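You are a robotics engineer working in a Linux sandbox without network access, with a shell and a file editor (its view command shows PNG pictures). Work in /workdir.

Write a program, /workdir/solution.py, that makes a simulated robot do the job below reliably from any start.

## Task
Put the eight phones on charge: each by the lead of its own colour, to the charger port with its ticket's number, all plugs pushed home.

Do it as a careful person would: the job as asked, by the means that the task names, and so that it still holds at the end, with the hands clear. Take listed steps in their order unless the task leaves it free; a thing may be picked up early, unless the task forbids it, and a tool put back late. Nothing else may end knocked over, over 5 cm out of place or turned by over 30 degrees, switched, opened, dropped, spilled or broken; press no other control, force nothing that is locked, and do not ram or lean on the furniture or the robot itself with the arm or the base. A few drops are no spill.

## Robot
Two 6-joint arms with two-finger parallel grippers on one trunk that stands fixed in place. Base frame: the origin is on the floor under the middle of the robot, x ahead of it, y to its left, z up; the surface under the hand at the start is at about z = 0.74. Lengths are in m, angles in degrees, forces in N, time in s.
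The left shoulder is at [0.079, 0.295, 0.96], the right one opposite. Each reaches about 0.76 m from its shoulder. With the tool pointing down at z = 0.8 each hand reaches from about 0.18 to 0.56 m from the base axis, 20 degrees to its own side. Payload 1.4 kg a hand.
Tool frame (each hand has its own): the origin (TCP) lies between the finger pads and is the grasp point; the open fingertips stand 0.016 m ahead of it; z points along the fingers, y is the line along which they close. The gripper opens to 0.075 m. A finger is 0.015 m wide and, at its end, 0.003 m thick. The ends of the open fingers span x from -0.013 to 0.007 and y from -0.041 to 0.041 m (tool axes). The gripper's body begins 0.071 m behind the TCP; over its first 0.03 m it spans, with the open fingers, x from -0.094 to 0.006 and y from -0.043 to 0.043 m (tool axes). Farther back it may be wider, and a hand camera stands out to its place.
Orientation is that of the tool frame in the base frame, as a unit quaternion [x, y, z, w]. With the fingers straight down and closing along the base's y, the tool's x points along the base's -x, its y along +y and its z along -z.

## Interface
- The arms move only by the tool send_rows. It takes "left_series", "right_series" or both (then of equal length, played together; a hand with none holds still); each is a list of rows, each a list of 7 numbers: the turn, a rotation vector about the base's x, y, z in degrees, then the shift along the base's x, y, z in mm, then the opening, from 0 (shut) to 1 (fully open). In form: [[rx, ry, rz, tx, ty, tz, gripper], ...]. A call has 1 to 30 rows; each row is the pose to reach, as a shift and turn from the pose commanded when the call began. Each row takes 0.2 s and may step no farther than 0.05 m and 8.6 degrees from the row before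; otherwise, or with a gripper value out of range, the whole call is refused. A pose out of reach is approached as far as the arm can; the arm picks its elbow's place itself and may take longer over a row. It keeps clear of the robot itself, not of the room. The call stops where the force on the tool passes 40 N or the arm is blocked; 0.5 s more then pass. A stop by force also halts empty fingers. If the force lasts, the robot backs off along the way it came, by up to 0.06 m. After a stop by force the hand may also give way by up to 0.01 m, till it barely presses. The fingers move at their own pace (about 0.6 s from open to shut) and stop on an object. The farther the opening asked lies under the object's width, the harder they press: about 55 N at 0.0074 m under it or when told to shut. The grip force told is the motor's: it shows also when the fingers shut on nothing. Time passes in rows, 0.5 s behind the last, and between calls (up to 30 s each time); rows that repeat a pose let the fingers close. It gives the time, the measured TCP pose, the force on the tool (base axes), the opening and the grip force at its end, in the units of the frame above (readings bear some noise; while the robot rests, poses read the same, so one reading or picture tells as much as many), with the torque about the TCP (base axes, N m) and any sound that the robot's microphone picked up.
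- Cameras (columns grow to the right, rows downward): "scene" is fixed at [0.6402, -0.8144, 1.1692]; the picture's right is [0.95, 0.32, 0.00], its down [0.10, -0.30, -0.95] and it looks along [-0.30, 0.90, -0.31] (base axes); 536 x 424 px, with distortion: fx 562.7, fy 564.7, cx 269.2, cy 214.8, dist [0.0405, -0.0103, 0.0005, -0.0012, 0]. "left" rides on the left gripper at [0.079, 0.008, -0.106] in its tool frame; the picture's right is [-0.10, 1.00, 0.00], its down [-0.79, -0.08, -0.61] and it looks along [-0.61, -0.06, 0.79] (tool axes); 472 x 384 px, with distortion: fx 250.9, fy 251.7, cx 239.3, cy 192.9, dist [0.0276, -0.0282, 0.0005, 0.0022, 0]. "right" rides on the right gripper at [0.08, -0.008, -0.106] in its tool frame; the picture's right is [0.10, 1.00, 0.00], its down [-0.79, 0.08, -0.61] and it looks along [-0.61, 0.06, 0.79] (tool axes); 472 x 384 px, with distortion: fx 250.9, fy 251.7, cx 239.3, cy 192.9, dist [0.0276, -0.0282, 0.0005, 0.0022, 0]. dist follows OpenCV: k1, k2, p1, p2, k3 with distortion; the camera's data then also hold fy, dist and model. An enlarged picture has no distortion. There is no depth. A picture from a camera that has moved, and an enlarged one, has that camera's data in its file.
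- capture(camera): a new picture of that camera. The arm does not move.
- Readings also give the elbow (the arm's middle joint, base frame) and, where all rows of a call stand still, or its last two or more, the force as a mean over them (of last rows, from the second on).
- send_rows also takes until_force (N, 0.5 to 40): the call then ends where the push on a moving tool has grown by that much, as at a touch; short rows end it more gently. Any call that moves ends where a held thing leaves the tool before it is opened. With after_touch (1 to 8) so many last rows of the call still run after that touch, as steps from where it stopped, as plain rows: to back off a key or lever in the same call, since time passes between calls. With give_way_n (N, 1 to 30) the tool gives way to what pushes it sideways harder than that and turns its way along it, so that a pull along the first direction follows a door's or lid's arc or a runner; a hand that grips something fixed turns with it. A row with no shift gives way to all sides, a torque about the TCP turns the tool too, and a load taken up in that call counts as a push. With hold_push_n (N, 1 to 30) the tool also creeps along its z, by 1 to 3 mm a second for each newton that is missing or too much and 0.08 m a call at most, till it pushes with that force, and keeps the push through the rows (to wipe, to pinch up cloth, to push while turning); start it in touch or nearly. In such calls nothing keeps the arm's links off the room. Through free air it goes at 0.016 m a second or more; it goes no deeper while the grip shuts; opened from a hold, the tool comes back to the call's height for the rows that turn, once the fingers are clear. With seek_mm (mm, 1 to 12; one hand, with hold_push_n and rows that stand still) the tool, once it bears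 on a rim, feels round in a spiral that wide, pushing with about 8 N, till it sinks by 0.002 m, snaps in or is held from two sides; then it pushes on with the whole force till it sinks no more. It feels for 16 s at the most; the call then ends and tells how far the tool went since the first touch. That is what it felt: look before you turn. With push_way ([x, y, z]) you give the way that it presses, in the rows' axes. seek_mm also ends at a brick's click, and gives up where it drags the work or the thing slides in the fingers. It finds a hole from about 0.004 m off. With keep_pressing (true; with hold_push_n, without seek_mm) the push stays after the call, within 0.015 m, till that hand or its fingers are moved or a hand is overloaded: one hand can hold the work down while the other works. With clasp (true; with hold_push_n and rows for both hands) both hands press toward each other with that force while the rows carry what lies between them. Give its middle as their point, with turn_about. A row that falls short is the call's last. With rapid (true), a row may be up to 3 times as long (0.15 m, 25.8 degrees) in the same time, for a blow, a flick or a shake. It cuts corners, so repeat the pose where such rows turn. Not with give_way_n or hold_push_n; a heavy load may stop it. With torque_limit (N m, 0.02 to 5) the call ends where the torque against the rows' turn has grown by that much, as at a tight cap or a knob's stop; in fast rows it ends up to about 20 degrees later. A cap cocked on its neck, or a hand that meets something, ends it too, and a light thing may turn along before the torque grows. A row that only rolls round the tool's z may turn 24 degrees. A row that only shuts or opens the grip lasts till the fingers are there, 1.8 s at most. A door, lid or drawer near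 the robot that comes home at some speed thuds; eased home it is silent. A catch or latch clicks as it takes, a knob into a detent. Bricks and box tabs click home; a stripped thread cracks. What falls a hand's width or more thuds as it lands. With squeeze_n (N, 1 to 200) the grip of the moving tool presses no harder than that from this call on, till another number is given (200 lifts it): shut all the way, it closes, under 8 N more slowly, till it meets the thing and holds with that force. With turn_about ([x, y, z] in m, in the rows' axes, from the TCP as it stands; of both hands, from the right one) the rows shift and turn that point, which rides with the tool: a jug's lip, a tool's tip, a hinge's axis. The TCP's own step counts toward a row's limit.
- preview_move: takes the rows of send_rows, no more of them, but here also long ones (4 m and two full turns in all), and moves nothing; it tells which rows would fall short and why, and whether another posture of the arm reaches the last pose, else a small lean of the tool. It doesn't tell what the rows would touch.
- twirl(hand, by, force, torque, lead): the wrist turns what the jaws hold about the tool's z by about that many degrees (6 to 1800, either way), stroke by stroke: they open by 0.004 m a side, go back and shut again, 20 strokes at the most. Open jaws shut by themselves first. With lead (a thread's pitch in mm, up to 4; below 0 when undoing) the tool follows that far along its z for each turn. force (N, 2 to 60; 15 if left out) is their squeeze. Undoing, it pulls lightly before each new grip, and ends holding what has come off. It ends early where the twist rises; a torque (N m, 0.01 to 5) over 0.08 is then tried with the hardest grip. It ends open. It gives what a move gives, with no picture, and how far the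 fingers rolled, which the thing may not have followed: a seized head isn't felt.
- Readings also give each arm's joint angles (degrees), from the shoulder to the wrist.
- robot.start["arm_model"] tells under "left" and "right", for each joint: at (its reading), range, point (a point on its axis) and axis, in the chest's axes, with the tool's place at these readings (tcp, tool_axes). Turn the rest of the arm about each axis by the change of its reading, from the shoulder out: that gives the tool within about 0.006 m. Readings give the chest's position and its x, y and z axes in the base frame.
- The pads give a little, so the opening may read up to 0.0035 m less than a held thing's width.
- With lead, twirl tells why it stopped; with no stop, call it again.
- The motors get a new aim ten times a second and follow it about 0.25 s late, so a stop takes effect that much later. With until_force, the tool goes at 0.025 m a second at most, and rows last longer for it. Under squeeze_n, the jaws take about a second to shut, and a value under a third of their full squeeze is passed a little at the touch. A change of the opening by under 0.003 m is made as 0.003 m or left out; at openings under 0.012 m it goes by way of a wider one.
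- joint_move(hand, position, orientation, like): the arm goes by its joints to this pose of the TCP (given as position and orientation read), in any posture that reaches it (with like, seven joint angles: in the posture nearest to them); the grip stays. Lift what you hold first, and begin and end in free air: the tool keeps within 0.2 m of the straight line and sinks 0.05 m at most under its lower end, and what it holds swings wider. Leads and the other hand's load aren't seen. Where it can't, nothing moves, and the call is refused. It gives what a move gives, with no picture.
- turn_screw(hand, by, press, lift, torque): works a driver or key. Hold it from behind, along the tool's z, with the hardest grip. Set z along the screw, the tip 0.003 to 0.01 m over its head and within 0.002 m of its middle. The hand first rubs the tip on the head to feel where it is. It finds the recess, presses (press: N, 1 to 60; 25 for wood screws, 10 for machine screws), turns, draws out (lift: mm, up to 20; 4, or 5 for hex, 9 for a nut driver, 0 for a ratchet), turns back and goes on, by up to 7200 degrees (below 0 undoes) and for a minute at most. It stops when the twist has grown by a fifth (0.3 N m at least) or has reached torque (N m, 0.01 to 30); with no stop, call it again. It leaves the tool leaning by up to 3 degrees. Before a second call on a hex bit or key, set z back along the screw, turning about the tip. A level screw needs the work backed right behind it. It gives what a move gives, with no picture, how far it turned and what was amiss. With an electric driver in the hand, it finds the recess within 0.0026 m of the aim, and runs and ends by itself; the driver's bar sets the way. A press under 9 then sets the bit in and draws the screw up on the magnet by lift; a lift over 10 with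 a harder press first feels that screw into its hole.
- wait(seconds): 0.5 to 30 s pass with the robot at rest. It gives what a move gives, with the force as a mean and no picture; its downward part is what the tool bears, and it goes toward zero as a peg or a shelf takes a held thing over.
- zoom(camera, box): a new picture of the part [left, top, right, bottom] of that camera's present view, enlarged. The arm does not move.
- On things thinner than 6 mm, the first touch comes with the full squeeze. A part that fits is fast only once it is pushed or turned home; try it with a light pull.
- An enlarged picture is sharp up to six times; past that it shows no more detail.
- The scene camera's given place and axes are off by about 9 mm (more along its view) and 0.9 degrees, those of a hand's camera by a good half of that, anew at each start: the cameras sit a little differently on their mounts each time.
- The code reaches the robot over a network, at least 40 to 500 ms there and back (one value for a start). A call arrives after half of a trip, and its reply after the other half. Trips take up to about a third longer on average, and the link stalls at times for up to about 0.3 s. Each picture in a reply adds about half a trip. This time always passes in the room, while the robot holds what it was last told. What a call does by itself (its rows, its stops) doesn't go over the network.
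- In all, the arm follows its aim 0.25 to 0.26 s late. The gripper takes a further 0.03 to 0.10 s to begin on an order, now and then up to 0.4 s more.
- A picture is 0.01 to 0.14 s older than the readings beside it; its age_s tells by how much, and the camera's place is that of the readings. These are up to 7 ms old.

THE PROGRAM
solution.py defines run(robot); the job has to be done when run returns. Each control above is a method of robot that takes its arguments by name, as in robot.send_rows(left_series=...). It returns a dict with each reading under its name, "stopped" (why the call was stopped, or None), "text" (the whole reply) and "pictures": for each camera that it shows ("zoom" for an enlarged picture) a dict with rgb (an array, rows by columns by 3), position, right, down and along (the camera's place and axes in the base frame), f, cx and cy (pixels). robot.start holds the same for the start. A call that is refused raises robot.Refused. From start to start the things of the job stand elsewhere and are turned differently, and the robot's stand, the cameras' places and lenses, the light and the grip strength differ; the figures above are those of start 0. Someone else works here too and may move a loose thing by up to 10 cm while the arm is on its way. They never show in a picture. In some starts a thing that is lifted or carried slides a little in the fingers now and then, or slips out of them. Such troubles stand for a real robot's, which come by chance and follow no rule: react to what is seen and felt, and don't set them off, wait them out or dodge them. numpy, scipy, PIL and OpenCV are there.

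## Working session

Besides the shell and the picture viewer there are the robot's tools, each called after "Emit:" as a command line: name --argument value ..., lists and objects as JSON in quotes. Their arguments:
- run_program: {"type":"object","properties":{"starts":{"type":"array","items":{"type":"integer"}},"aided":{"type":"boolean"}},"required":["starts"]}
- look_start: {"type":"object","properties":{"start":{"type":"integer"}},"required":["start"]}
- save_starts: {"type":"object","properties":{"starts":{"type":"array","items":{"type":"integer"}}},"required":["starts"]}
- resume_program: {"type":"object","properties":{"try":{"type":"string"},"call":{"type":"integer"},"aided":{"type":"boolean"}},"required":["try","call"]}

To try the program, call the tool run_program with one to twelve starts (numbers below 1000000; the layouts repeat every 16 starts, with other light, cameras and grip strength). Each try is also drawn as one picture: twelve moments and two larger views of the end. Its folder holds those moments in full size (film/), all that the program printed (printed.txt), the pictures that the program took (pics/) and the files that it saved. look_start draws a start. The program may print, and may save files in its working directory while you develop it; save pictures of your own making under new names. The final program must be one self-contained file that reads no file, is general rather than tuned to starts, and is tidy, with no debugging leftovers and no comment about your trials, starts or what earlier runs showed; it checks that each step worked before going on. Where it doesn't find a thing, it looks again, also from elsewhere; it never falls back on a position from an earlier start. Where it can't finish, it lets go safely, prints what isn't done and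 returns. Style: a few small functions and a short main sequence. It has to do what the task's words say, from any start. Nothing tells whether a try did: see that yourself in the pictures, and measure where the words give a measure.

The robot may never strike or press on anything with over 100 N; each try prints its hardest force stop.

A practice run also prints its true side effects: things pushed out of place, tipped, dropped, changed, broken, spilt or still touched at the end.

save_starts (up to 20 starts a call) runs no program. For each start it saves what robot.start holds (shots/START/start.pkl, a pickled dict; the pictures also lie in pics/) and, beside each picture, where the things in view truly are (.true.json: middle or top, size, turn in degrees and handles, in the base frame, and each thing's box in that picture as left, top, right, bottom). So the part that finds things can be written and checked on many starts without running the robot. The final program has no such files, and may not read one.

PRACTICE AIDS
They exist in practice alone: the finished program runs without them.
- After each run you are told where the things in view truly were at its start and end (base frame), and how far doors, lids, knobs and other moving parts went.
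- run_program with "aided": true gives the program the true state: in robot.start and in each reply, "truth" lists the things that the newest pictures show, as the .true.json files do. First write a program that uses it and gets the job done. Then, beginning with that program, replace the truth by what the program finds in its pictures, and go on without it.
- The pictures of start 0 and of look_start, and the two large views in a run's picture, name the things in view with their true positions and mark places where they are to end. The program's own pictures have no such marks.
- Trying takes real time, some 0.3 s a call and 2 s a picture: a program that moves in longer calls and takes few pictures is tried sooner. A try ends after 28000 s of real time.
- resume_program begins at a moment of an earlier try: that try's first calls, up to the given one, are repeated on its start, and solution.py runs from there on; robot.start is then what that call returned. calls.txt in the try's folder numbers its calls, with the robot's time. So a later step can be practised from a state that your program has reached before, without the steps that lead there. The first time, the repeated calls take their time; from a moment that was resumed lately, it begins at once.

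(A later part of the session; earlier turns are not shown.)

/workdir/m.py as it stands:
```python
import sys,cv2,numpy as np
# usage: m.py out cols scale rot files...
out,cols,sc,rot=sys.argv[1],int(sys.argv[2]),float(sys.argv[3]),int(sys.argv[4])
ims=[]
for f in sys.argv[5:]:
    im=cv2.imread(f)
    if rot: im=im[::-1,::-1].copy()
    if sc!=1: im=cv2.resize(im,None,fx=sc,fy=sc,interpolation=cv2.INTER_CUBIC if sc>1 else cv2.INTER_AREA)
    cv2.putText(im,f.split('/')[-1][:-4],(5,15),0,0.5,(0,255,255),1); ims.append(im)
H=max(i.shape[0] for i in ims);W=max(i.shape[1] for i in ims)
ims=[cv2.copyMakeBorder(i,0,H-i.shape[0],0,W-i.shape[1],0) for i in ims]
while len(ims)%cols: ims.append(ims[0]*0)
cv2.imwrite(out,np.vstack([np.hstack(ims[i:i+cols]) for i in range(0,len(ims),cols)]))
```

View /workdir/v/a.png

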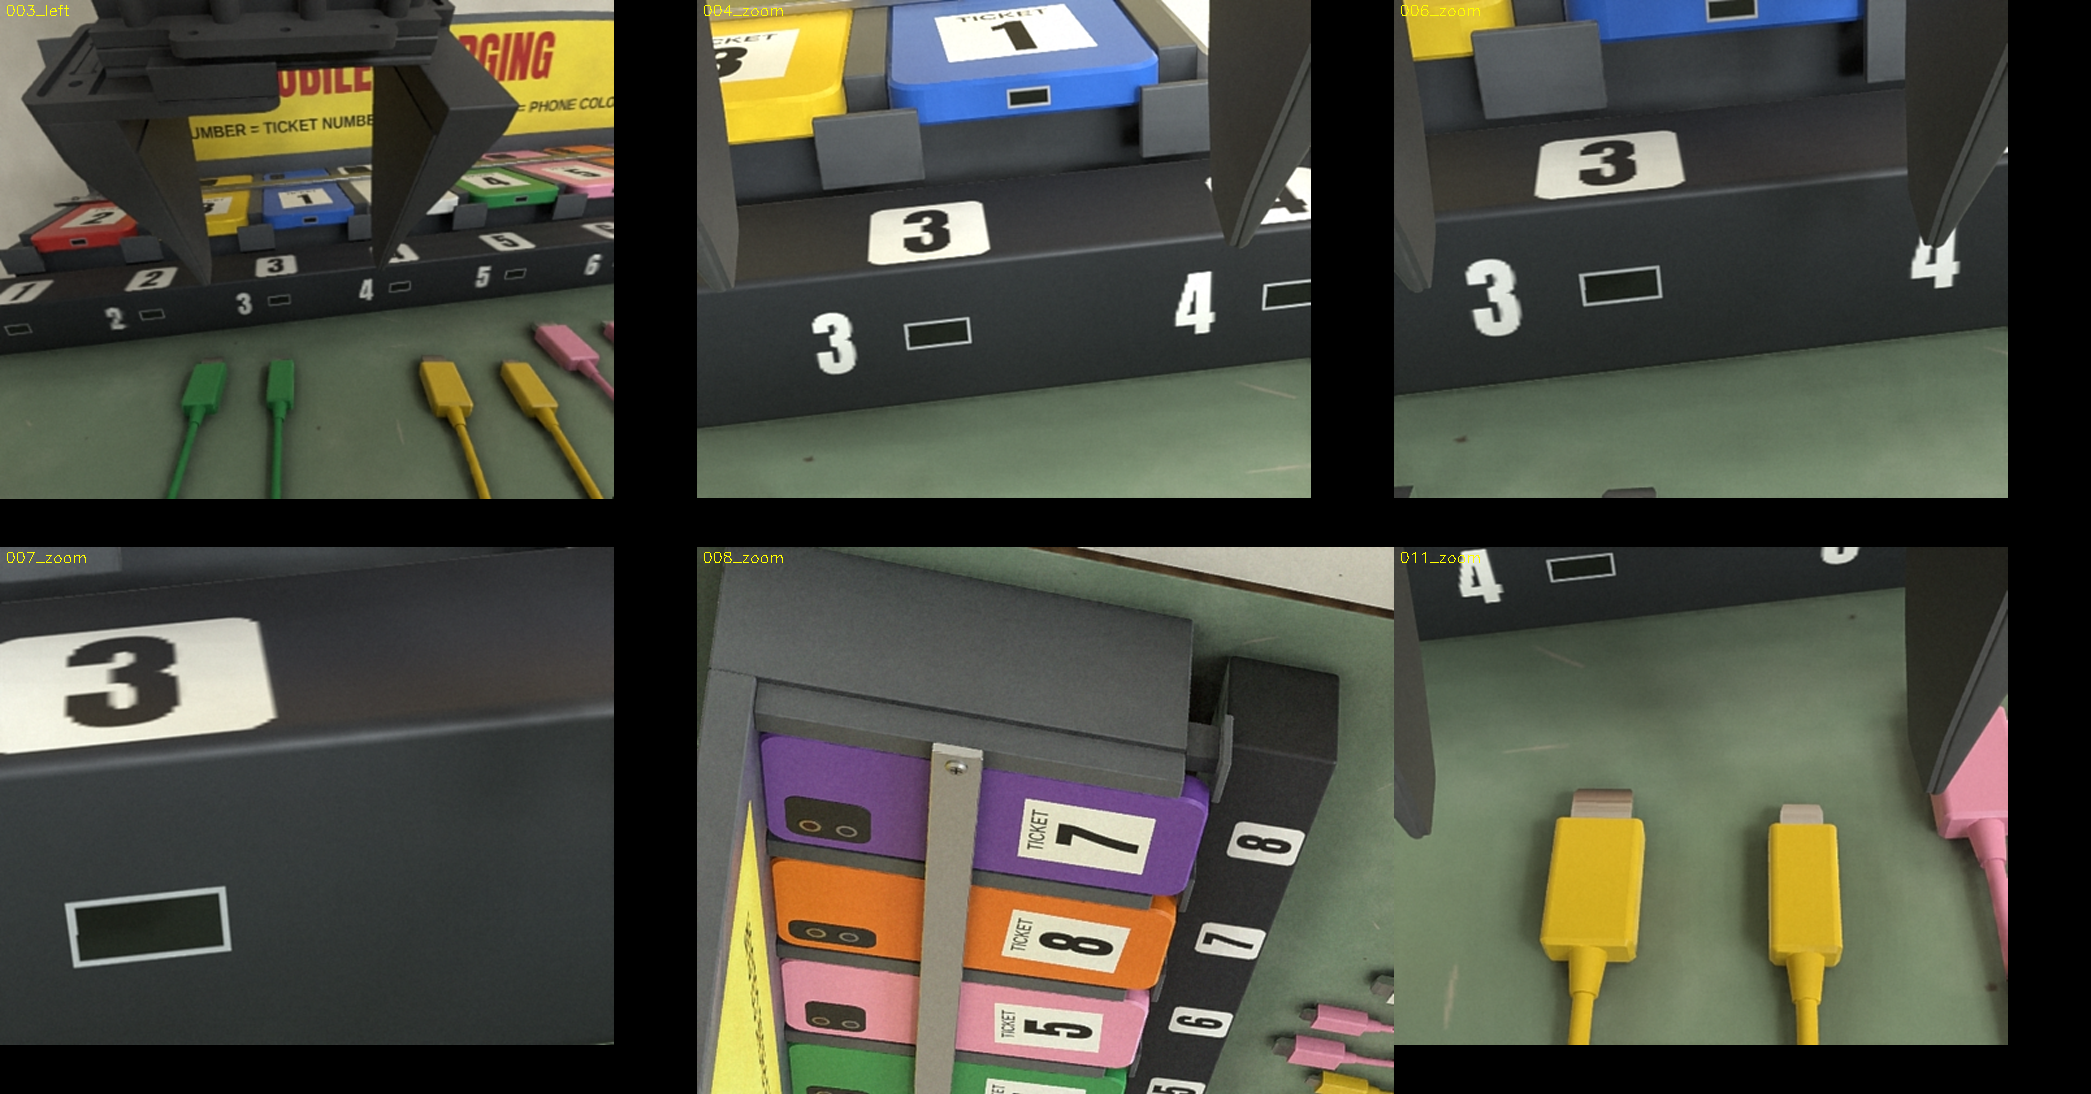

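```bash
cd /workdir; cat > t.py <<'E'
import pickle,numpy as np,json
from scipy.spatial.transform import Rotation as Rot
np.set_printoptions(precision=4,suppress=True,linewidth=200)
for s in range(16):
    d=pickle.load(open(f'shots/{s}/start.pkl','rb'))
    for h in ['left','right']:
        p=d['pictures'][h];R=Rot.from_quat(d[h+'_orientation']).as_matrix()
        print(s,h,R.T@(p['position']-d[h+'_position']),R.T@p['right'],R.T@p['along'],p['f'],p['fy'],p['cx'],p['cy'],p['dist'],np.array(d['arm_model'][h]['point'][0]))
E
python3 t.py
```

```text
0 left [ 0.0796  0.007  -0.1071] [-0.0964  0.9953  0.001 ] [-0.6097 -0.0599  0.7904] 250.9 251.7 239.3 192.9 [ 0.0276 -0.0282  0.0005  0.0022  0.    ] [ 0.06    0.3    -0.0409]
0 right [ 0.0789 -0.0067 -0.1073] [0.0983 0.9952 0.0008] [-0.6089  0.0595  0.7911] 250.9 251.7 239.3 192.9 [ 0.0276 -0.0282  0.0005  0.0022  0.    ] [ 0.06   -0.3    -0.0409]
1 left [ 0.0795  0.0071 -0.107 ] [-0.0962  0.9953  0.0024] [-0.6081 -0.0606  0.7915] 250.9 251.7 239.3 192.9 [ 0.0276 -0.0282  0.0005  0.0022  0.    ] [ 0.06    0.3    -0.0409]
1 right [ 0.0788 -0.0069 -0.1069] [0.0981 0.9952 0.0022] [-0.6092  0.0583  0.7908] 250.9 251.7 239.3 192.9 [ 0.0276 -0.0282  0.0005  0.0022  0.    ] [ 0.06   -0.3    -0.0409]
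2 left [ 0.0803  0.0079 -0.1067] [-0.0981  0.9952  0.0002] [-0.609  -0.0602  0.7909] 250.9 251.7 239.3 192.9 [ 0.0276 -0.0282  0.0005  0.0022  0.    ] [ 0.06    0.3    -0.0409]
2 right [ 0.0789 -0.0084 -0.1068] [0.0964 0.9953 0.001 ] [-0.6091  0.0583  0.7909] 250.9 251.7 239.3 192.9 [ 0.0276 -0.0282  0.0005  0.0022  0.    ] [ 0.06   -0.3    -0.0409]
3 left [ 0.0788  0.0072 -0.1071] [-0.0987  0.9951  0.0001] [-0.609  -0.0605  0.7907] 250.9 251.7 239.3 192.9 [ 0.0276 -0.0282  0.0005  0.0022  0.    ] [ 0.06    0.3    -0.0409]
3 right [ 0.0799 -0.0068 -0.1073] [ 0.0973  0.9953 -0.0003] [-0.6084  0.0598  0.7914] 250.9 251.7 239.3 192.9 [ 0.0276 -0.0282  0.0005  0.0022  0.    ] [ 0.06   -0.3    -0.0409]
4 left [ 0.0799  0.0072 -0.1073] [-0.0972  0.9952 -0.0015] [-0.609  -0.0583  0.791 ] 250.9 251.7 239.3 192.9 [ 0.0276 -0.0282  0.0005  0.0022  0.    ] [ 0.06    0.3    -0.0409]
4 right [ 0.0787 -0.0077 -0.1071] [ 0.097   0.9952 -0.0019] [-0.6104  0.0611  0.7898] 250.9 251.7 239.3 192.9 [ 0.0276 -0.0282  0.0005  0.0022  0.    ] [ 0.06   -0.3    -0.0409]
5 left [ 0.0791  0.0067 -0.1074] [-0.098   0.9952 -0.0012] [-0.6083 -0.059   0.7915] 250.9 251.7 239.3 192.9 [ 0.0276 -0.0282  0.0005  0.0022  0.    ] [ 0.06    0.3    -0.0409]
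5 right [ 0.0792 -0.0066 -0.1069] [0.0969 0.9953 0.0002] [-0.6092  0.0591  0.7908] 250.9 251.7 239.3 192.9 [ 0.0276 -0.0282  0.0005  0.0022  0.    ] [ 0.06   -0.3    -0.0409]
6 left [ 0.08    0.0074 -0.1066] [-0.0972  0.9953 -0.0004] [-0.6086 -0.0591  0.7912] 250.9 251.7 239.3 192.9 [ 0.0276 -0.0282  0.0005  0.0022  0.    ] [ 0.06    0.3    -0.0409]
6 right [ 0.0785 -0.0081 -0.1073] [ 0.0977  0.9951 -0.0017] [-0.6081  0.0611  0.7915] 250.9 251.7 239.3 192.9 [ 0.0276 -0.0282  0.0005  0.0022  0.    ] [ 0.06   -0.3    -0.0409]
7 left [ 0.0803  0.0075 -0.1069] [-0.0978  0.9952 -0.0013] [-0.6089 -0.0588  0.7911] 250.9 251.7 239.3 192.9 [ 0.0276 -0.0282  0.0005  0.0022  0.    ] [ 0.06    0.3    -0.0409]
7 right [ 0.0784 -0.0085 -0.1073] [0.0973 0.9952 0.0002] [-0.6093  0.0595  0.7907] 250.9 251.7 239.3 192.9 [ 0.0276 -0.0282  0.0005  0.0022  0.    ] [ 0.06   -0.3    -0.0409]
8 left [ 0.0801  0.0075 -0.1068] [-0.0962  0.9954  0.001 ] [-0.609  -0.0597  0.7909] 250.9 251.7 239.3 192.9 [ 0.0276 -0.0282  0.0005  0.0022  0.    ] [ 0.06    0.3    -0.0409]
8 right [ 0.0789 -0.0086 -0.1072] [ 0.0983  0.9952 -0.0004] [-0.6083  0.0605  0.7914] 250.9 251.7 239.3 192.9 [ 0.0276 -0.0282  0.0005  0.0022  0.    ] [ 0.06   -0.3    -0.0409]
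9 left [ 0.0796  0.0088 -0.107 ] [-0.0983  0.9952 -0.0016] [-0.6083 -0.0589  0.7915] 250.9 251.7 239.3 192.9 [ 0.0276 -0.0282  0.0005  0.0022  0.    ] [ 0.06    0.3    -0.0409]
9 right [ 0.0796 -0.0087 -0.1073] [ 0.0955  0.9954 -0.0011] [-0.6082  0.0591  0.7916] 250.9 251.7 239.3 192.9 [ 0.0276 -0.0282  0.0005  0.0022  0.    ] [ 0.06   -0.3    -0.0409]
10 left [ 0.0789  0.0072 -0.107 ] [-0.097   0.9952  0.0012] [-0.6084 -0.0603  0.7914] 250.9 251.7 239.3 192.9 [ 0.0276 -0.0282  0.0005  0.0022  0.    ] [ 0.06    0.3    -0.0409]
10 right [ 0.0795 -0.0071 -0.1067] [0.0983 0.9951 0.001 ] [-0.6089  0.0594  0.791 ] 250.9 251.7 239.3 192.9 [ 0.0276 -0.0282  0.0005  0.0022  0.    ] [ 0.06   -0.3    -0.0409]
11 left [ 0.0783  0.0075 -0.1069] [-0.0985  0.9951 -0.0017] [-0.6091 -0.0589  0.7909] 250.9 251.7 239.3 192.9 [ 0.0276 -0.0282  0.0005  0.0022  0.    ] [ 0.06    0.3    -0.0409]
11 right [ 0.0801 -0.0069 -0.1074] [ 0.0959  0.9954 -0.0007] [-0.6088  0.0592  0.7911] 250.9 251.7 239.3 192.9 [ 0.0276 -0.0282  0.0005  0.0022  0.    ] [ 0.06   -0.3    -0.0409]
12 left [ 0.0801  0.0085 -0.1071] [-0.0988  0.9951 -0.002 ] [-0.6101 -0.059   0.7901] 250.9 251.7 239.3 192.9 [ 0.0276 -0.0282  0.0005  0.0022  0.    ] [ 0.06    0.3    -0.0409]
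12 right [ 0.0796 -0.009  -0.1073] [ 0.0957  0.9954 -0.001 ] [-0.6102  0.0594  0.79  ] 250.9 251.7 239.3 192.9 [ 0.0276 -0.0282  0.0005  0.0022  0.    ] [ 0.06   -0.3    -0.0409]
13 left [ 0.0798  0.0081 -0.107 ] [-0.0983  0.9952 -0.001 ] [-0.6087 -0.0594  0.7911] 250.9 251.7 239.3 192.9 [ 0.0276 -0.0282  0.0005  0.0022  0.    ] [ 0.06    0.3    -0.0409]
13 right [ 0.0794 -0.0087 -0.107 ] [0.0973 0.9952 0.0021] [-0.6099  0.0581  0.7904] 250.9 251.7 239.3 192.9 [ 0.0276 -0.0282  0.0005  0.0022  0.    ] [ 0.06   -0.3    -0.0409]
14 left [ 0.0798  0.0087 -0.107 ] [-0.0986  0.9951 -0.0008] [-0.61   -0.0598  0.7901] 250.9 251.7 239.3 192.9 [ 0.0276 -0.0282  0.0005  0.0022  0.    ] [ 0.06    0.3    -0.0409]
14 right [ 0.0799 -0.0086 -0.1069] [ 0.0944  0.9955 -0.0019] [-0.6093  0.0593  0.7907] 250.9 251.7 239.3 192.9 [ 0.0276 -0.0282  0.0005  0.0022  0.    ] [ 0.06   -0.3    -0.0409]
15 left [ 0.0789  0.0077 -0.1068] [-0.0949  0.9955 -0.0018] [-0.6088 -0.0567  0.7912] 250.9 251.7 239.3 192.9 [ 0.0276 -0.0282  0.0005  0.0022  0.    ] [ 0.06    0.3    -0.0409]
15 right [ 0.0806 -0.0075 -0.1069] [ 0.0981  0.9951 -0.0016] [-0.6092  0.0613  0.7907] 250.9 251.7 239.3 192.9 [ 0.0276 -0.0282  0.0005  0.0022  0.    ] [ 0.06   -0.3    -0.0409]
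```

View /workdir/runs/003_start0/film.png

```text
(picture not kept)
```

```bash
cd /workdir; cat > base.py <<'E'
import numpy as np, pickle, time
from scipy.spatial.transform import Rotation as Rot
DOWN=Rot.from_quat([0,1,0,0])
def ori(pitch,yaw=0,roll=0): return Rot.from_euler('z',yaw,degrees=True)*Rot.from_euler('x',roll,degrees=True)*Rot.from_euler('y',-pitch,degrees=True)*DOWN
LOG=[]
class Arm:
    def __init__(s,robot,side):
        s.r=robot;s.side=side;s.p=np.array(robot.start[side+'_position']);s.R=Rot.from_quat(robot.start[side+'_orientation']);s.g=1;s.o=robot.start
    def go(s,p,R,g=None,step=0.03,hold=1,**kw):
        g=s.g if g is None else g
        d=np.array(p)-s.p; rv=(R*s.R.inv()).as_rotvec(degrees=True)
        n=int(max(1,np.ceil(np.linalg.norm(d)/step),np.ceil(np.linalg.norm(rv)/7)))
        rows=[list(map(float,[*(rv*k/n),*(d*1000*k/n),g])) for k in list(range(1,n+1))+[n]*hold]
        o=s.r.send_rows(**{s.side+'_series':rows},**kw)
        s.p=np.array(p,float);s.R=R;s.g=g;s.o=o
        print(s.side,np.round(p,4),o['stopped'],'err',np.round((np.array(o[s.side+'_position'])-s.p)*1000,1), np.round((Rot.from_quat(o[s.side+'_orientation'])*R.inv()).as_rotvec(degrees=True),2),o[s.side+'_force'],o[s.side+'_width'],o[s.side+'_joint angles'])
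        return o
    def pic(s,box=None,tag=''):
        o=s.r.capture(camera=s.side) if box is None else s.r.zoom(camera=s.side,box=box)
        p=dict(o['pictures'][s.side if box is None else 'zoom'])
        p.update(side=s.side,tag=tag,box=box,truth=o.get('truth'),read={k:v for k,v in s.o.items() if k not in('pictures','truth')},keys=list(o))
        LOG.append(p);return p
def dump(): pickle.dump(LOG,open('log.pkl','wb'))
E
cat base.py > solution.py; cat >> solution.py <<'E'
def run(robot):
    t0=time.time()
    for side,ys in (('left',[0.45,0.33,0.21,0.09,-0.03]),('right',[-0.2,-0.08,0.04,0.16])):
        A=Arm(robot,side)
        A.go([0.40,ys[0],0.92],ori(15))
        for i,y in enumerate(ys):
            A.go([0.48,y,0.82],ori(30)); A.pic(); A.pic([120,110,356,302])
            A.go([0.46,y-0.03*(1 if side=='left' else -1),0.86],ori(15)); A.pic()
        for y in ys[::-1]:
            A.go([0.42,y,0.80],ori(0)); A.pic()
            A.go([0.49,y,0.88],ori(10)); A.pic(); A.pic([120,110,356,302])
        y=ys[1]
        for yaw in (-50,-25,25,50):
            A.go([0.44,y,0.83],ori(20,yaw)); A.pic()
        for roll in (-15,15):
            A.go([0.44,y,0.83],ori(20,0,roll)); A.pic()
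        A.go([0.40,y,0.82],ori(0))
        for g in (1,0.6,0.3,0.0):
            A.go(A.p,A.R,g,hold=3); A.pic(tag='fingers'); A.pic([150,120,330,266],tag='fingers')
        A.go([0.3,0.42 if side=='left' else -0.3,0.97],ori(0),1)
    dump(); print(time.time()-t0, LOG[-1]['keys'])
E
```

```text
(no output)
```

Emit:
run_program --starts '[0,13]' --aided true

```text
start 0: the program ran to its end; ended at 113 s after 144 calls; force stops 1, the hardest at 40 N; side effects: none; picture: runs/004_start0/film.png
truly, at the start (base frame, m): red charging lead middle [0.295, 0.291, 0.743]; red wide plug middle [0.373, 0.329, 0.745], turned -77.0 degrees; red slim plug middle [0.381, 0.29, 0.745], turned -77.0 degrees; yellow charging lead middle [0.359, 0.176, 0.742]; yellow wide plug middle [0.446, 0.183, 0.745], turned -99.0 degrees; yellow slim plug middle [0.439, 0.144, 0.744], turned -99.0 degrees; blue charging lead middle [0.275, 0.461, 0.742]; blue wide plug middle [0.358, 0.437, 0.745], turned -120.0 degrees; blue slim plug middle [0.337, 0.403, 0.744], turned -120.0 degrees; white charging lead middle [0.343, 0.011, 0.742]; white wide plug middle [0.429, 0.022, 0.745], turned -96.0 degrees; white slim plug middle [0.424, -0.018, 0.744], turned -96.0 degrees; green charging lead middle [0.379, 0.292, 0.742]; green wide plug middle [0.466, 0.304, 0.745], turned -95.0 degrees; green slim plug middle [0.461, 0.265, 0.744], turned -95.0 degrees; pink charging lead middle [0.376, 0.092, 0.742]
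truly, at the end (base frame, m): red charging lead middle [0.295, 0.291, 0.743]; red wide plug middle [0.373, 0.329, 0.745], turned -77.0 degrees; red slim plug middle [0.38, 0.29, 0.745], turned -77.0 degrees; yellow charging lead middle [0.359, 0.176, 0.742]; yellow wide plug middle [0.446, 0.183, 0.745], turned -99.0 degrees; yellow slim plug middle [0.439, 0.144, 0.744], turned -99.0 degrees; blue charging lead middle [0.275, 0.461, 0.742]; blue wide plug middle [0.358, 0.437, 0.745], turned -120.0 degrees; blue slim plug middle [0.337, 0.403, 0.744], turned -120.0 degrees; white charging lead middle [0.343, 0.009, 0.742]; white wide plug middle [0.429, 0.022, 0.745], turned -96.0 degrees; white slim plug middle [0.423, -0.024, 0.744], turned -98.0 degrees; green charging lead middle [0.379, 0.292, 0.742]; green wide plug middle [0.466, 0.304, 0.745], turned -95.0 degrees; green slim plug middle [0.461, 0.265, 0.744], turned -95.0 degrees; pink charging lead middle [0.376, 0.092, 0.742]
ped in row 7 (right hand): the force on the tool passed its limit at 40 N (the readings are from after the stop); the commanded pose is now the measured one err [-16.5 -86.1 -40.8] [ 4.13 -1.83 -1.26] [1.4, 1.0, 0.8] 0.0751 [17.6, 42.2, 0.0, 99.4, 35.3, 86.7, 19.0]
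right [ 0.49 -0.08  0.88] None err [-18.2 -86.4 -44.4] [ 3.82 -1.6  -0.24] [-2.8, -0.4, -0.3] 0.0751 [16.2, 39.0, 0.0, 84.7, 44.1, 89.7, 16.8]
right [ 0.42 -0.2   0.8 ] None err [-18.5 -89.7 -41.4] [ 3.33 -1.61 -1.38] [0.9, -0.2, 1.3] 0.0751 [0.0, 39.4, 0.0, 105.1, 33.9, 86.7, 1.4]
right [ 0.49 -0.2   0.88] None err [-18.8 -88.6 -44. ] [ 3.62 -1.49 -0.6 ] [-1.1, -0.4, -0.5] 0.0751 [0.1, 35.4, 0.0, 90.7, 42.4, 86.6, 1.3]
right [ 0.44 -0.08  0.83] None err [-18.6 -85.8 -40.3] [ 1.67 -4.05  0.48] [0.4, -0.2, 1.3] 0.0751 [22.6, 30.6, 0.0, 110.9, 27.8, 109.1, 71.0]
right [ 0.44 -0.08  0.83] None err [-18.7 -87.5 -41.4] [ 2.38 -2.99  0.05] [1.4, 0.6, -1.7] 0.0751 [21.3, 28.8, 0.0, 114.9, 18.6, 103.2, 44.8]
right [ 0.44 -0.08  0.83] None err [-16.7 -87.8 -41.6] [4.22 0.02 0.04] [-1.4, -0.4, -0.3] 0.0751 [17.9, 29.0, 0.0, 115.1, 14.6, 83.8, -5.3]
right [ 0.44 -0.08  0.83] None err [-16.8 -87.3 -41.3] [3.46 1.53 0.08] [-0.8, 0.1, 0.6] 0.0751 [17.2, 30.9, 0.0, 111.3, 21.1, 75.7, -30.2]
right [ 0.44 -0.08  0.83] None err [-18.2 -87.1 -41.4] [ 3.85 -1.57  0.69] [3.1, 0.9, -1.0] 0.0751 [26.0, 32.4, 0.0, 109.5, 22.6, 108.8, 20.9]
right [ 0.44 -0.08  0.83] None err [-17.5 -87.6 -42.2] [ 3.48 -1.43 -0.32] [0.7, 0.6, 0.3] 0.0751 [12.9, 27.3, 0.0, 121.4, 5.8, 78.1, 19.0]
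right [ 0.4  -0.08  0.82] None err [-17.9 -87.1 -40.6] [ 3.55 -1.72 -0.8 ] [1.7, 0.4, -0.9] 0.0751 [18.6, 36.3, 0.0, 104.6, 36.3, 87.2, 19.5]
right [ 0.4  -0.08  0.82] None err [-18.8 -87.4 -40.8] [ 3.55 -1.61 -0.8 ] [-0.5, -0.8, 0.0] 0.0751 [18.6, 36.3, 0.0, 104.8, 36.3, 87.1, 19.5]
right [ 0.4  -0.08  0.82] None err [-18.7 -87.5 -40.7] [ 3.55 -1.61 -0.8 ] [-0.4, 0.7, 0.3] 0.045 [18.6, 36.3, 0.0, 104.8, 36.3, 87.1, 19.5]
right [ 0.4  -0.08  0.82] None err [-18.6 -87.5 -40.6] [ 3.55 -1.61 -0.8 ] [0.3, -0.3, -0.2] 0.023 [18.6, 36.3, 0.0, 104.8, 36.3, 87.1, 19.5]
right [ 0.4  -0.08  0.82] None err [-18.4 -87.6 -40.9] [ 3.55 -1.61 -0.8 ] [-0.6, -0.2, 0.6] 0.0 [18.6, 36.3, 0.0, 104.8, 36.2, 87.1, 19.5]
right [ 0.3  -0.3   0.97] None err [-19.3 -88.1 -42.4] [ 3.21 -1.49 -1.03] [-1.7, 1.2, 0.0] 0.0751 [-20.7, 2.5, 0.0, 113.9, 63.3, 86.5, -19.6]
149.83269238471985 ['stopped', 'text', '2.63 times; it has an f, cx and cy of its own', 'truth', 'pictures']

start 13: the program ran to its end; ended at 169 s after 144 calls; force stops 1, the hardest at 40 N; side effects: none; picture: runs/004_start13/film.png
truly, at the start (base frame, m): red charging lead middle [0.292, 0.259, 0.742]; red wide plug middle [0.371, 0.296, 0.745], turned -78.0 degrees; red slim plug middle [0.379, 0.257, 0.744], turned -78.0 degrees; yellow charging lead middle [0.262, 0.132, 0.743]; yellow wide plug middle [0.349, 0.147, 0.745], turned -91.0 degrees; yellow slim plug middle [0.342, 0.106, 0.745], turned -94.0 degrees; blue charging lead middle [0.303, 0.36, 0.742]; blue wide plug middle [0.378, 0.403, 0.745], turned -73.0 degrees; blue slim plug middle [0.388, 0.365, 0.744], turned -73.0 degrees; white charging lead middle [0.329, -0.052, 0.742]; white wide plug middle [0.412, -0.023, 0.745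], turned -83.0 degrees; white slim plug middle [0.415, -0.063, 0.744], turned -83.0 degrees; green charging lead middle [0.329, 0.101, 0.742]; green wide plug middle [0.41, 0.133, 0.745], turned -82.0 degrees; green slim plug middle [0.415, 0.093, 0.744], turned -82.0 degrees; pink charging lead middle [0.264, 0.046, 0.742]
truly, at the end (base frame, m): red charging lead middle [0.292, 0.259, 0.742]; red wide plug middle [0.371, 0.296, 0.745], turned -78.0 degrees; red slim plug middle [0.379, 0.257, 0.744], turned -78.0 degrees; yellow charging lead middle [0.262, 0.132, 0.743]; yellow wide plug middle [0.349, 0.147, 0.745], turned -91.0 degrees; yellow slim plug middle [0.342, 0.106, 0.745], turned -94.0 degrees; blue charging lead middle [0.303, 0.36, 0.742]; blue wide plug middle [0.378, 0.403, 0.745], turned -73.0 degrees; blue slim plug middle [0.388, 0.365, 0.744], turned -73.0 degrees; white charging lead middle [0.33, -0.055, 0.742]; white wide plug middle [0.414, -0.04, 0.745], turned -93.0 degrees; white slim plug middle [0.415, -0.063, 0.744], turned -83.0 degrees; green charging lead middle [0.329, 0.101, 0.742]; green wide plug middle [0.41, 0.133, 0.745], turned -82.0 degrees; green slim plug middle [0.415, 0.093, 0.744], turned -82.0 degrees; pink charging lead middle [0.264, 0.046, 0.742]
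7 (right hand): the force on the tool passed its limit at 40 N (the readings are from after the stop); the commanded pose is now the measured one err [ -6.8 -91.9 -41.5] [ 4.13 -5.28 -0.46] [-1.8, 0.0, 5.4] 0.0749 [16.9, 41.2, 0.0, 101.2, 31.4, 87.6, 17.5]
right [ 0.49 -0.08  0.88] None err [-12.3 -93.7 -44.2] [ 3.59 -4.25 -0.26] [2.7, 1.0, 0.0] 0.0749 [15.4, 37.6, 0.0, 87.2, 40.6, 90.4, 15.9]
right [ 0.42 -0.2   0.8 ] None err [-10.2 -94.2 -42.1] [ 3.21 -4.58 -0.8 ] [1.4, 0.4, 4.2] 0.0749 [-0.6, 38.5, 0.0, 106.4, 30.5, 86.8, 0.3]
right [ 0.49 -0.2   0.88] None err [-11.1 -96.4 -45.3] [ 3.23 -4.36 -0.06] [-0.3, 0.2, -0.4] 0.0749 [-0.8, 34.5, 0.0, 92.4, 38.6, 86.7, 0.0]
right [ 0.44 -0.08  0.83] None err [-11.4 -94.  -43.3] [-0.8  -5.31  0.9 ] [-1.7, -0.1, 0.0] 0.0749 [22.2, 31.4, 0.0, 110.7, 26.4, 111.6, 69.7]
right [ 0.44 -0.08  0.83] None err [-12.2 -95.8 -45.4] [ 0.61 -5.08  0.65] [-0.6, 0.2, -1.4] 0.0749 [20.8, 29.2, 0.0, 116.0, 15.5, 105.2, 43.1]
right [ 0.44 -0.08  0.83] None err [-11.5 -95.3 -43.9] [ 4.55 -2.9   0.45] [-1.1, -0.1, 0.7] 0.0749 [16.8, 28.2, 0.0, 117.9, 10.0, 83.8, -6.7]
right [ 0.44 -0.08  0.83] None err [-11.1 -95.7 -43.8] [ 5.05 -0.33  0.36] [-0.8, 0.0, 1.5] 0.0749 [15.2, 30.5, 0.0, 113.1, 17.9, 74.0, -32.0]
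right [ 0.44 -0.08  0.83] None err [-10.9 -95.9 -44.1] [ 3.42 -4.24  2.03] [0.0, -0.4, 0.6] 0.0749 [24.9, 31.6, 0.0, 112.3, 17.3, 109.6, 18.2]
right [ 0.44 -0.08  0.83] None err [-12.4 -96.  -44.4] [ 2.77 -4.32 -0.59] [1.7, 0.2, -1.0] 0.0749 [12.0, 26.8, 0.0, 123.7, 1.5, 79.0, 17.9]
right [ 0.4  -0.08  0.82] None err [-11.7 -95.4 -44.3] [ 3.21 -4.47 -0.23] [-1.5, -1.0, -0.4] 0.0749 [17.7, 35.4, 0.0, 106.8, 32.6, 88.3, 18.0]
right [ 0.4  -0.08  0.82] None err [-11.7 -95.4 -44.4] [ 3.21 -4.47 -0.23] [-1.4, -0.5, 0.4] 0.0749 [17.8, 35.4, 0.0, 106.8, 32.5, 88.3, 18.0]
right [ 0.4  -0.08  0.82] None err [-11.6 -95.4 -44.3] [ 3.32 -4.47 -0.23] [-0.5, -0.6, -0.1] 0.0449 [17.7, 35.4, 0.0, 106.8, 32.5, 88.3, 18.0]
right [ 0.4  -0.08  0.82] None err [-11.5 -95.5 -44.2] [ 3.32 -4.47 -0.23] [0.2, 0.2, 0.4] 0.023 [17.7, 35.4, 0.0, 106.8, 32.5, 88.2, 18.0]
right [ 0.4  -0.08  0.82] None err [-11.5 -95.7 -44.2] [ 3.32 -4.47 -0.23] [0.2, -1.3, -0.7] 0.0 [17.7, 35.4, 0.0, 106.8, 32.5, 88.2, 18.0]
right [ 0.3  -0.3   0.97] None err [-12.5 -96.1 -44.8] [ 2.98 -4.36 -0.46] [-0.3, 0.2, -1.5] 0.0749 [-22.1, 2.1, 0.0, 114.4, 60.5, 85.6, -21.5]
188.40332221984863 ['stopped', 'text', '2.63 times; it has an f, cx and cy of its own', 'truth', 'pictures']
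```

```bash
cd /workdir; ls runs runs/004*; cut -c1-200 runs/004*/printed.txt | head -40; tail -1 runs/004*/printed.txt
```

```text
runs:
002_start1
003_start0
004_start0
004_start13

runs/004_start0:
calls.txt
film
film.png
log.pkl
pics
printed.txt
solution.py

runs/004_start13:
calls.txt
film
film.png
log.pkl
pics
printed.txt
solution.py
left [0.4  0.45 0.92] None err [-1.3 -0.6  0.1] [-0.16  0.07  0.33] [-2.1, -2.2, -0.5] 0.0751 [-23.9, 18.7, 0.0, 95.6, 52.1, 84.0, -22.9]
left [0.48 0.45 0.82] None err [0.8 0.2 1.4] [ 0.14 -0.13 -0.08] [-2.5, -1.3, 0.1] 0.0751 [-21.8, 30.9, 0.0, 104.9, 15.8, 79.4, -19.3]
left [0.46 0.42 0.86] None err [ 0.6 -0.6  0. ] [-0.05 -0.17 -0.47] [-2.7, 0.3, -0.1] 0.0751 [-16.7, 31.9, 0.0, 90.6, 43.0, 85.6, -16.5]
left [0.48 0.33 0.82] None err [ 0.5 -0.7 -0.5] [-0.22  0.09 -0.06] [1.9, 0.7, 0.0] 0.0751 [-4.5, 25.9, 0.0, 113.6, 10.6, 87.6, -3.8]
left [0.46 0.3  0.86] None err [ 0.9 -1.7  1.1] [ 0.04 -0.17 -0.34] [-1.3, -0.4, -0.3] 0.0751 [0.2, 28.0, 0.0, 96.3, 40.5, 90.0, -0.1]
left [0.48 0.21 0.82] None err [ 1.  -2.4  1.4] [-0.02 -0.02 -0.36] [1.2, -0.1, 0.7] 0.0751 [13.8, 27.6, 0.0, 110.4, 12.7, 96.6, 11.7]
left [0.46 0.18 0.86] None err [ 1.4 -0.8  0.7] [ 0.26 -0.29 -0.2 ] [-2.1, 1.3, -1.0] 0.0751 [16.9, 32.0, 0.0, 90.1, 43.2, 94.6, 16.0]
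left [0.48 0.09 0.82] None err [ 0.9 -3.2  0.5] [-0.27 -0.02 -0.31] [-0.5, -0.4, 0.1] 0.0751 [29.4, 36.4, 0.0, 95.8, 21.0, 103.9, 25.8]
left [0.46 0.06 0.86] None err [ 1.4  0.1 -0.7] [-0.13 -0.17  0.1 ] [-2.4, 1.2, 0.0] 0.0751 [30.9, 43.6, 0.0, 71.0, 52.2, 97.7, 30.2]
left [ 0.48 -0.03  0.82] None err [ 0.6 -2.6  2.3] [-0.19 -0.13 -0.17] [3.3, -3.0, -0.1] 0.0751 [41.5, 52.1, 0.0, 66.9, 37.4, 109.2, 37.3]
left [ 0.46 -0.06  0.86] None err [6.4 1.4 0.1] [-0.55 -3.06 -0.19] [-1.5, 1.8, 0.5] 0.0751 [42.0, 71.3, 0.0, 19.1, 75.6, 101.5, 40.4]
left [ 0.42 -0.03  0.8 ] None err [-1.7  9.2 -7.5] [ 1.03 -1.26  0.11] [4.3, -3.9, -0.4] 0.0751 [39.1, 66.7, 0.0, 44.0, 68.9, 91.6, 39.2]
left [ 0.49 -0.03  0.88] None err [-32.2   3.7 -52.4] [-0.25  2.66  0.21] [0.6, -1.2, -2.1] 0.0751 [37.7, 76.8, 0.0, 15.2, 82.0, 94.2, 37.7]
left [0.42 0.09 0.8 ] None err [-26.7  -0.1 -42.4] [-0.69  1.72  0.34] [4.5, -1.7, 7.5] 0.0751 [28.5, 50.0, 0.0, 85.7, 45.5, 88.5, 28.8]
left [0.49 0.09 0.88] None err [-35.5   2.2 -46.1] [-0.13  2.89  0.22] [-1.5, 0.3, -0.5] 0.0751 [26.4, 47.1, 0.0, 70.8, 55.7, 93.1, 26.4]
left [0.42 0.21 0.8 ] None err [-35.    5.  -43.1] [0.23 2.75 0.23] [2.1, 0.7, -0.7] 0.0751 [12.8, 41.9, 0.0, 101.7, 39.1, 89.6, 13.0]
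left [0.49 0.21 0.88] None err [-36.3   3.7 -45.3] [-0.22  2.89 -0.13] [3.0, -1.1, 0.3] 0.0751 [11.6, 37.6, 0.0, 87.2, 48.2, 91.2, 11.4]
left [0.42 0.33 0.8 ] None err [-29.5  -1.2 -40.3] [-2.18  1.95  0.69] [0.5, -1.5, 8.9] 0.0751 [-5.4, 40.5, 0.0, 103.4, 38.2, 88.0, -4.7]
left [0.49 0.33 0.88] None err [-34.2   3.2 -45.5] [-0.23  2.66 -0.02] [3.4, 1.4, 0.0] 0.0751 [-4.6, 36.4, 0.0, 89.3, 47.1, 89.3, -4.6]
left [0.42 0.45 0.8 ] None err [-33.7   4.1 -44. ] [-0.11  2.86  0.34] [-1.8, -1.4, 1.7] 0.0751 [-22.2, 45.9, 0.0, 94.3, 42.5, 91.0, -21.9]
left [0.49 0.45 0.88] None err [-32.2   4.5 -46.4] [ 0.13  2.78 -0.22] [-1.3, 0.2, -0.5] 0.0751 [-20.1, 42.7, 0.0, 78.8, 51.8, 87.6, -20.2]
left [0.44 0.33 0.83] None err [-33.6   3.3 -47.1] [2.06 1.92 0.21] [2.0, -0.5, -0.6] 0.0751 [-6.5, 27.5, 0.0, 117.5, 25.3, 75.7, -55.0]
left [0.44 0.33 0.83] None err [-33.9   3.3 -46.7] [ 0.84  2.72 -0.3 ] [0.3, 0.2, -1.8] 0.0751 [-6.2, 26.3, 0.0, 119.8, 19.4, 80.8, -30.3]
left [0.44 0.33 0.83] None err [-34.2   2.7 -45.5] [-1.41  2.5  -0.28] [-2.1, 0.3, 0.6] 0.0751 [-5.1, 25.6, 0.0, 120.8, 17.3, 95.5, 18.9]
left [0.44 0.33 0.83] None err [-34.4   3.2 -45.1] [-2.21  1.48 -0.4 ] [-1.9, 0.1, -0.1] 0.0751 [-4.7, 26.2, 0.0, 119.3, 21.8, 102.0, 43.6]
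left [0.44 0.33 0.83] None err [-33.7   4.  -45.3] [ 0.08  2.75 -0.54] [-1.8, -0.7, 0.5] 0.0751 [-13.0, 28.0, 0.0, 118.3, 19.4, 72.3, -8.3]
left [0.44 0.33 0.83] None err [-33.4   3.  -44.4] [-0.22  2.52  0.6 ] [0.0, -0.4, -1.8] 0.0751 [1.9, 25.9, 0.0, 121.9, 14.7, 104.7, -2.7]
left [0.4  0.33 0.82] None err [-34.1   2.5 -44.1] [0.   2.75 0.23] [-1.5, -0.6, 0.0] 0.0751 [-5.2, 34.7, 0.0, 109.4, 38.6, 90.2, -5.0]
left [0.4  0.33 0.82] None err [-34.    2.6 -44.1] [0.   2.75 0.23] [-1.0, 0.0, 0.2] 0.0751 [-5.2, 34.7, 0.0, 109.4, 38.6, 90.2, -5.0]
left [0.4  0.33 0.82] None err [-34.6   2.2 -44.9] [0.   2.75 0.23] [-0.6, 0.9, 0.2] 0.045 [-5.2, 34.7, 0.0, 109.6, 38.3, 90.3, -4.9]
left [0.4  0.33 0.82] None err [-34.6   2.1 -44.8] [0.11 2.75 0.23] [-0.1, 1.1, -0.5] 0.023 [-5.1, 34.7, 0.0, 109.6, 38.3, 90.3, -4.9]
left [0.4  0.33 0.82] None err [-34.6   2.1 -44.8] [0.11 2.75 0.23] [-0.5, -1.0, 0.2] 0.0 [-5.1, 34.7, 0.0, 109.6, 38.3, 90.3, -4.9]
left [0.3  0.42 0.97] None err [-34.9   3.7 -47.5] [0.   2.75 0.23] [0.1, 0.1, -1.0] 0.0751 [-25.7, 5.2, 0.0, 112.9, 64.4, 91.2, -25.5]
right [ 0.4  -0.2   0.92] None err [-1.   1.6  2.8] [ 0.1  -0.06  0.13] [-2.9, -1.4, -1.5] 0.0751 [16.6, 14.8, 0.0, 100.1, 50.7, 94.1, 16.0]
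right [ 0.48 -0.2   0.82] None err [ 0.8 -1.6  0.6] [ 0.06  0.09 -0.22] [-0.1, 0.6, 0.5] 0.0751 [14.7, 28.0, 0.0, 110.0, 13.0, 97.3, 13.1]
right [ 0.46 -0.17  0.86] None err [-0.8 -1.4  0. ] [-0.13 -0.17  0.1 ] [-1.4, -0.6, 0.6] 0.0751 [17.9, 32.2, 0.0, 90.0, 43.3, 94.7, 17.3]
right [ 0.48 -0.08  0.82] None err [-0.9  1.4  0. ] [-0.11  0.09 -0.03] [-1.5, -1.4, -0.5] 0.0751 [30.6, 37.1, 0.0, 94.5, 22.1, 104.8, 27.2]
right [ 0.46 -0.05  0.86] None err [ 1.6 -0.6 -0.1] [-0.14 -0.17  0.21] [-1.8, -1.7, -0.2] 0.0751 [32.0, 45.1, 0.0, 68.3, 53.7, 98.1, 30.8]
right [0.48 0.04 0.82] None err [-1.3  1.1  0.9] [0.05 0.09 0.25] [-0.7, -0.4, 0.1] 0.0751 [42.3, 53.5, 0.0, 64.5, 38.8, 109.4, 38.1]
right [0.46 0.07 0.86] None err [ 3.7 -7.9 -9.4] [-0.1  -3.06 -0.13] [0.6, 1.4, -1.0] 0.0751 [42.6, 73.2, 0.0, 17.3, 76.2, 102.2, 41.3]tail: option used in invalid context -- 1
```

```bash
cd /workdir; python3 - <<'E'
import pickle
L=pickle.load(open('runs/004_start0/log.pkl','rb'))
seen=set()
for i,p in enumerate(L):
    r=p['read']
    lines=[l for l in r['text'].split('\n') if not l.startswith(('left_','right_','chest','time_s','left joints','right joints'))]
    if lines: print(i,lines,r['stopped'],[k for k in r if not k.startswith(('left_','right_'))])
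E
P=runs/004_start0/pics; ls $P/*.png | wc -l; python3 m.py v/a.png 4 1 1 $(ls $P/*.png | sed -n '4,15p')
```

```text
14 ["left hand out of reach, approached as far as the arm can: row 3 (row 3: the arm can't take that pose from this posture; short by 0.008 m and 2.0 degrees)"] None ['stopped', 'text', 'time_s', 'left hand out of reach, approached as far as the arm can', "left joints allow a turn about the tool's z of", 'chest position', 'chest axes']
16 ["left hand out of reach, approached as far as the arm can: row 3 (row 3: the arm can't take that pose from this posture; short by 0.027 m and 2.0 degrees)"] None ['stopped', 'text', 'time_s', 'left hand out of reach, approached as far as the arm can', "left joints allow a turn about the tool's z of", 'chest position', 'chest axes']
17 ["left hand out of reach, approached as far as the arm can: row 3 (row 3: the arm can't take that pose from this posture; short by 0.027 m and 2.0 degrees)"] None ['stopped', 'text', 'time_s', 'left hand out of reach, approached as far as the arm can', "left joints allow a turn about the tool's z of", 'chest position', 'chest axes']
52 ["right hand out of reach, approached as far as the arm can: row 3 (row 3: the arm can't take that pose from this posture; short by 0.012 m and 3.0 degrees)"] None ['stopped', 'text', 'time_s', 'right hand out of reach, approached as far as the arm can', "right joints allow a turn about the tool's z of", 'chest position', 'chest axes']
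53 ["right hand out of reach, approached as far as the arm can: row 1 (row 1: the arm can't take that pose from this posture; short by 0.016 m and 2.0 degrees)"] None ['stopped', 'text', 'time_s', 'right hand out of reach, approached as far as the arm can', "right joints allow a turn about the tool's z of", 'chest position', 'chest axes']
54 ["right hand out of reach, approached as far as the arm can: row 1 (row 1: the arm can't take that pose from this posture; short by 0.016 m and 2.0 degrees)"] None ['stopped', 'text', 'time_s', 'right hand out of reach, approached as far as the arm can', "right joints allow a turn about the tool's z of", 'chest position', 'chest axes']
55 ["right hand out of reach, approached as far as the arm can: row 1 (row 1: the arm can't take that pose from this posture; short by 0.016 m and 5.0 degrees)"] None ['stopped', 'text', 'time_s', 'right hand out of reach, approached as far as the arm can', "right joints allow a turn about the tool's z of", 'chest position', 'chest axes']
57 ["right hand out of reach, approached as far as the arm can: row 2 (row 2: the arm can't take that pose from this posture; short by 0.006 m and 1.0 degrees)"] None ['stopped', 'text', 'time_s', 'right hand out of reach, approached as far as the arm can', "right joints allow a turn about the tool's z of", 'chest position', 'chest axes']
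58 ["right hand out of reach, approached as far as the arm can: row 2 (row 2: the arm can't take that pose from this posture; short by 0.006 m and 1.0 degrees)"] None ['stopped', 'text', 'time_s', 'right hand out of reach, approached as far as the arm can', "right joints allow a turn about the tool's z of", 'chest position', 'chest axes']
62 ['stops so far: 1, the hardest at 40 N', 'stopped in row 7 (right hand): the force on the tool passed its limit at 40 N (the readings are from after the stop); the commanded pose is now the measured one'] stopped in row 7 (right hand): the force on the tool passed its limit at 40 N (the readings are from after the stop); the commanded pose is now the measured one ['stopped', 'text', 'time_s', "right joints allow a turn about the tool's z of", 'chest position', 'chest axes', 'stops so far', 'stopped in row 7 (right hand)']
63 ['stops so far: 1, the hardest at 40 N'] None ['stopped', 'text', 'time_s', "right joints allow a turn about the tool's z of", 'chest position', 'chest axes', 'stops so far']
64 ['stops so far: 1, the hardest at 40 N'] None ['stopped', 'text', 'time_s', "right joints allow a turn about the tool's z of", 'chest position', 'chest axes', 'stops so far']
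65 ['stops so far: 1, the hardest at 40 N'] None ['stopped', 'text', 'time_s', "right joints allow a turn about the tool's z of", 'chest position', 'chest axes', 'stops so far']
66 ['stops so far: 1, the hardest at 40 N'] None ['stopped', 'text', 'time_s', "right joints allow a turn about the tool's z of", 'chest position', 'chest axes', 'stops so far']
67 ['stops so far: 1, the hardest at 40 N'] None ['stopped', 'text', 'time_s', "right joints allow a turn about the tool's z of", 'chest position', 'chest axes', 'stops so far']
68 ['stops so far: 1, the hardest at 40 N'] None ['stopped', 'text', 'time_s', "right joints allow a turn about the tool's z of", 'chest position', 'chest axes', 'stops so far']
69 ['stops so far: 1, the hardest at 40 N'] None ['stopped', 'text', 'time_s', "right joints allow a turn about the tool's z of", 'chest position', 'chest axes', 'stops so far']
70 ['stops so far: 1, the hardest at 40 N'] None ['stopped', 'text', 'time_s', "right joints allow a turn about the tool's z of", 'chest position', 'chest axes', 'stops so far']
71 ['stops so far: 1, the hardest at 40 N'] None ['stopped', 'text', 'time_s', "right joints allow a turn about the tool's z of", 'chest position', 'chest axes', 'stops so far']
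72 ['stops so far: 1, the hardest at 40 N'] None ['stopped', 'text', 'time_s', "right joints allow a turn about the tool's z of", 'chest position', 'chest axes', 'stops so far']
73 ['stops so far: 1, the hardest at 40 N'] None ['stopped', 'text', 'time_s', "right joints allow a turn about the tool's z of", 'chest position', 'chest axes', 'stops so far']
74 ['stops so far: 1, the hardest at 40 N'] None ['stopped', 'text', 'time_s', "right joints allow a turn about the tool's z of", 'chest position', 'chest axes', 'stops so far']
75 ['stops so far: 1, the hardest at 40 N'] None ['stopped', 'text', 'time_s', "right joints allow a turn about the tool's z of", 'chest position', 'chest axes', 'stops so far']
76 ['stops so far: 1, the hardest at 40 N'] None ['stopped', 'text', 'time_s', "right joints allow a turn about the tool's z of", 'chest position', 'chest axes', 'stops so far']
77 ['stops so far: 1, the hardest at 40 N'] None ['stopped', 'text', 'time_s', "right joints allow a turn about the tool's z of", 'chest position', 'chest axes', 'stops so far']
78 ['stops so far: 1, the hardest at 40 N'] None ['stopped', 'text', 'time_s', "right joints allow a turn about the tool's z of", 'chest position', 'chest axes', 'stops so far']
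79 ['stops so far: 1, the hardest at 40 N'] None ['stopped', 'text', 'time_s', "right joints allow a turn about the tool's z of", 'chest position', 'chest axes', 'stops so far']
80 ['stops so far: 1, the hardest at 40 N'] None ['stopped', 'text', 'time_s', "right joints allow a turn about the tool's z of", 'chest position', 'chest axes', 'stops so far']
81 ['stops so far: 1, the hardest at 40 N'] None ['stopped', 'text', 'time_s', "right joints allow a turn about the tool's z of", 'chest position', 'chest axes', 'stops so far']
85
```

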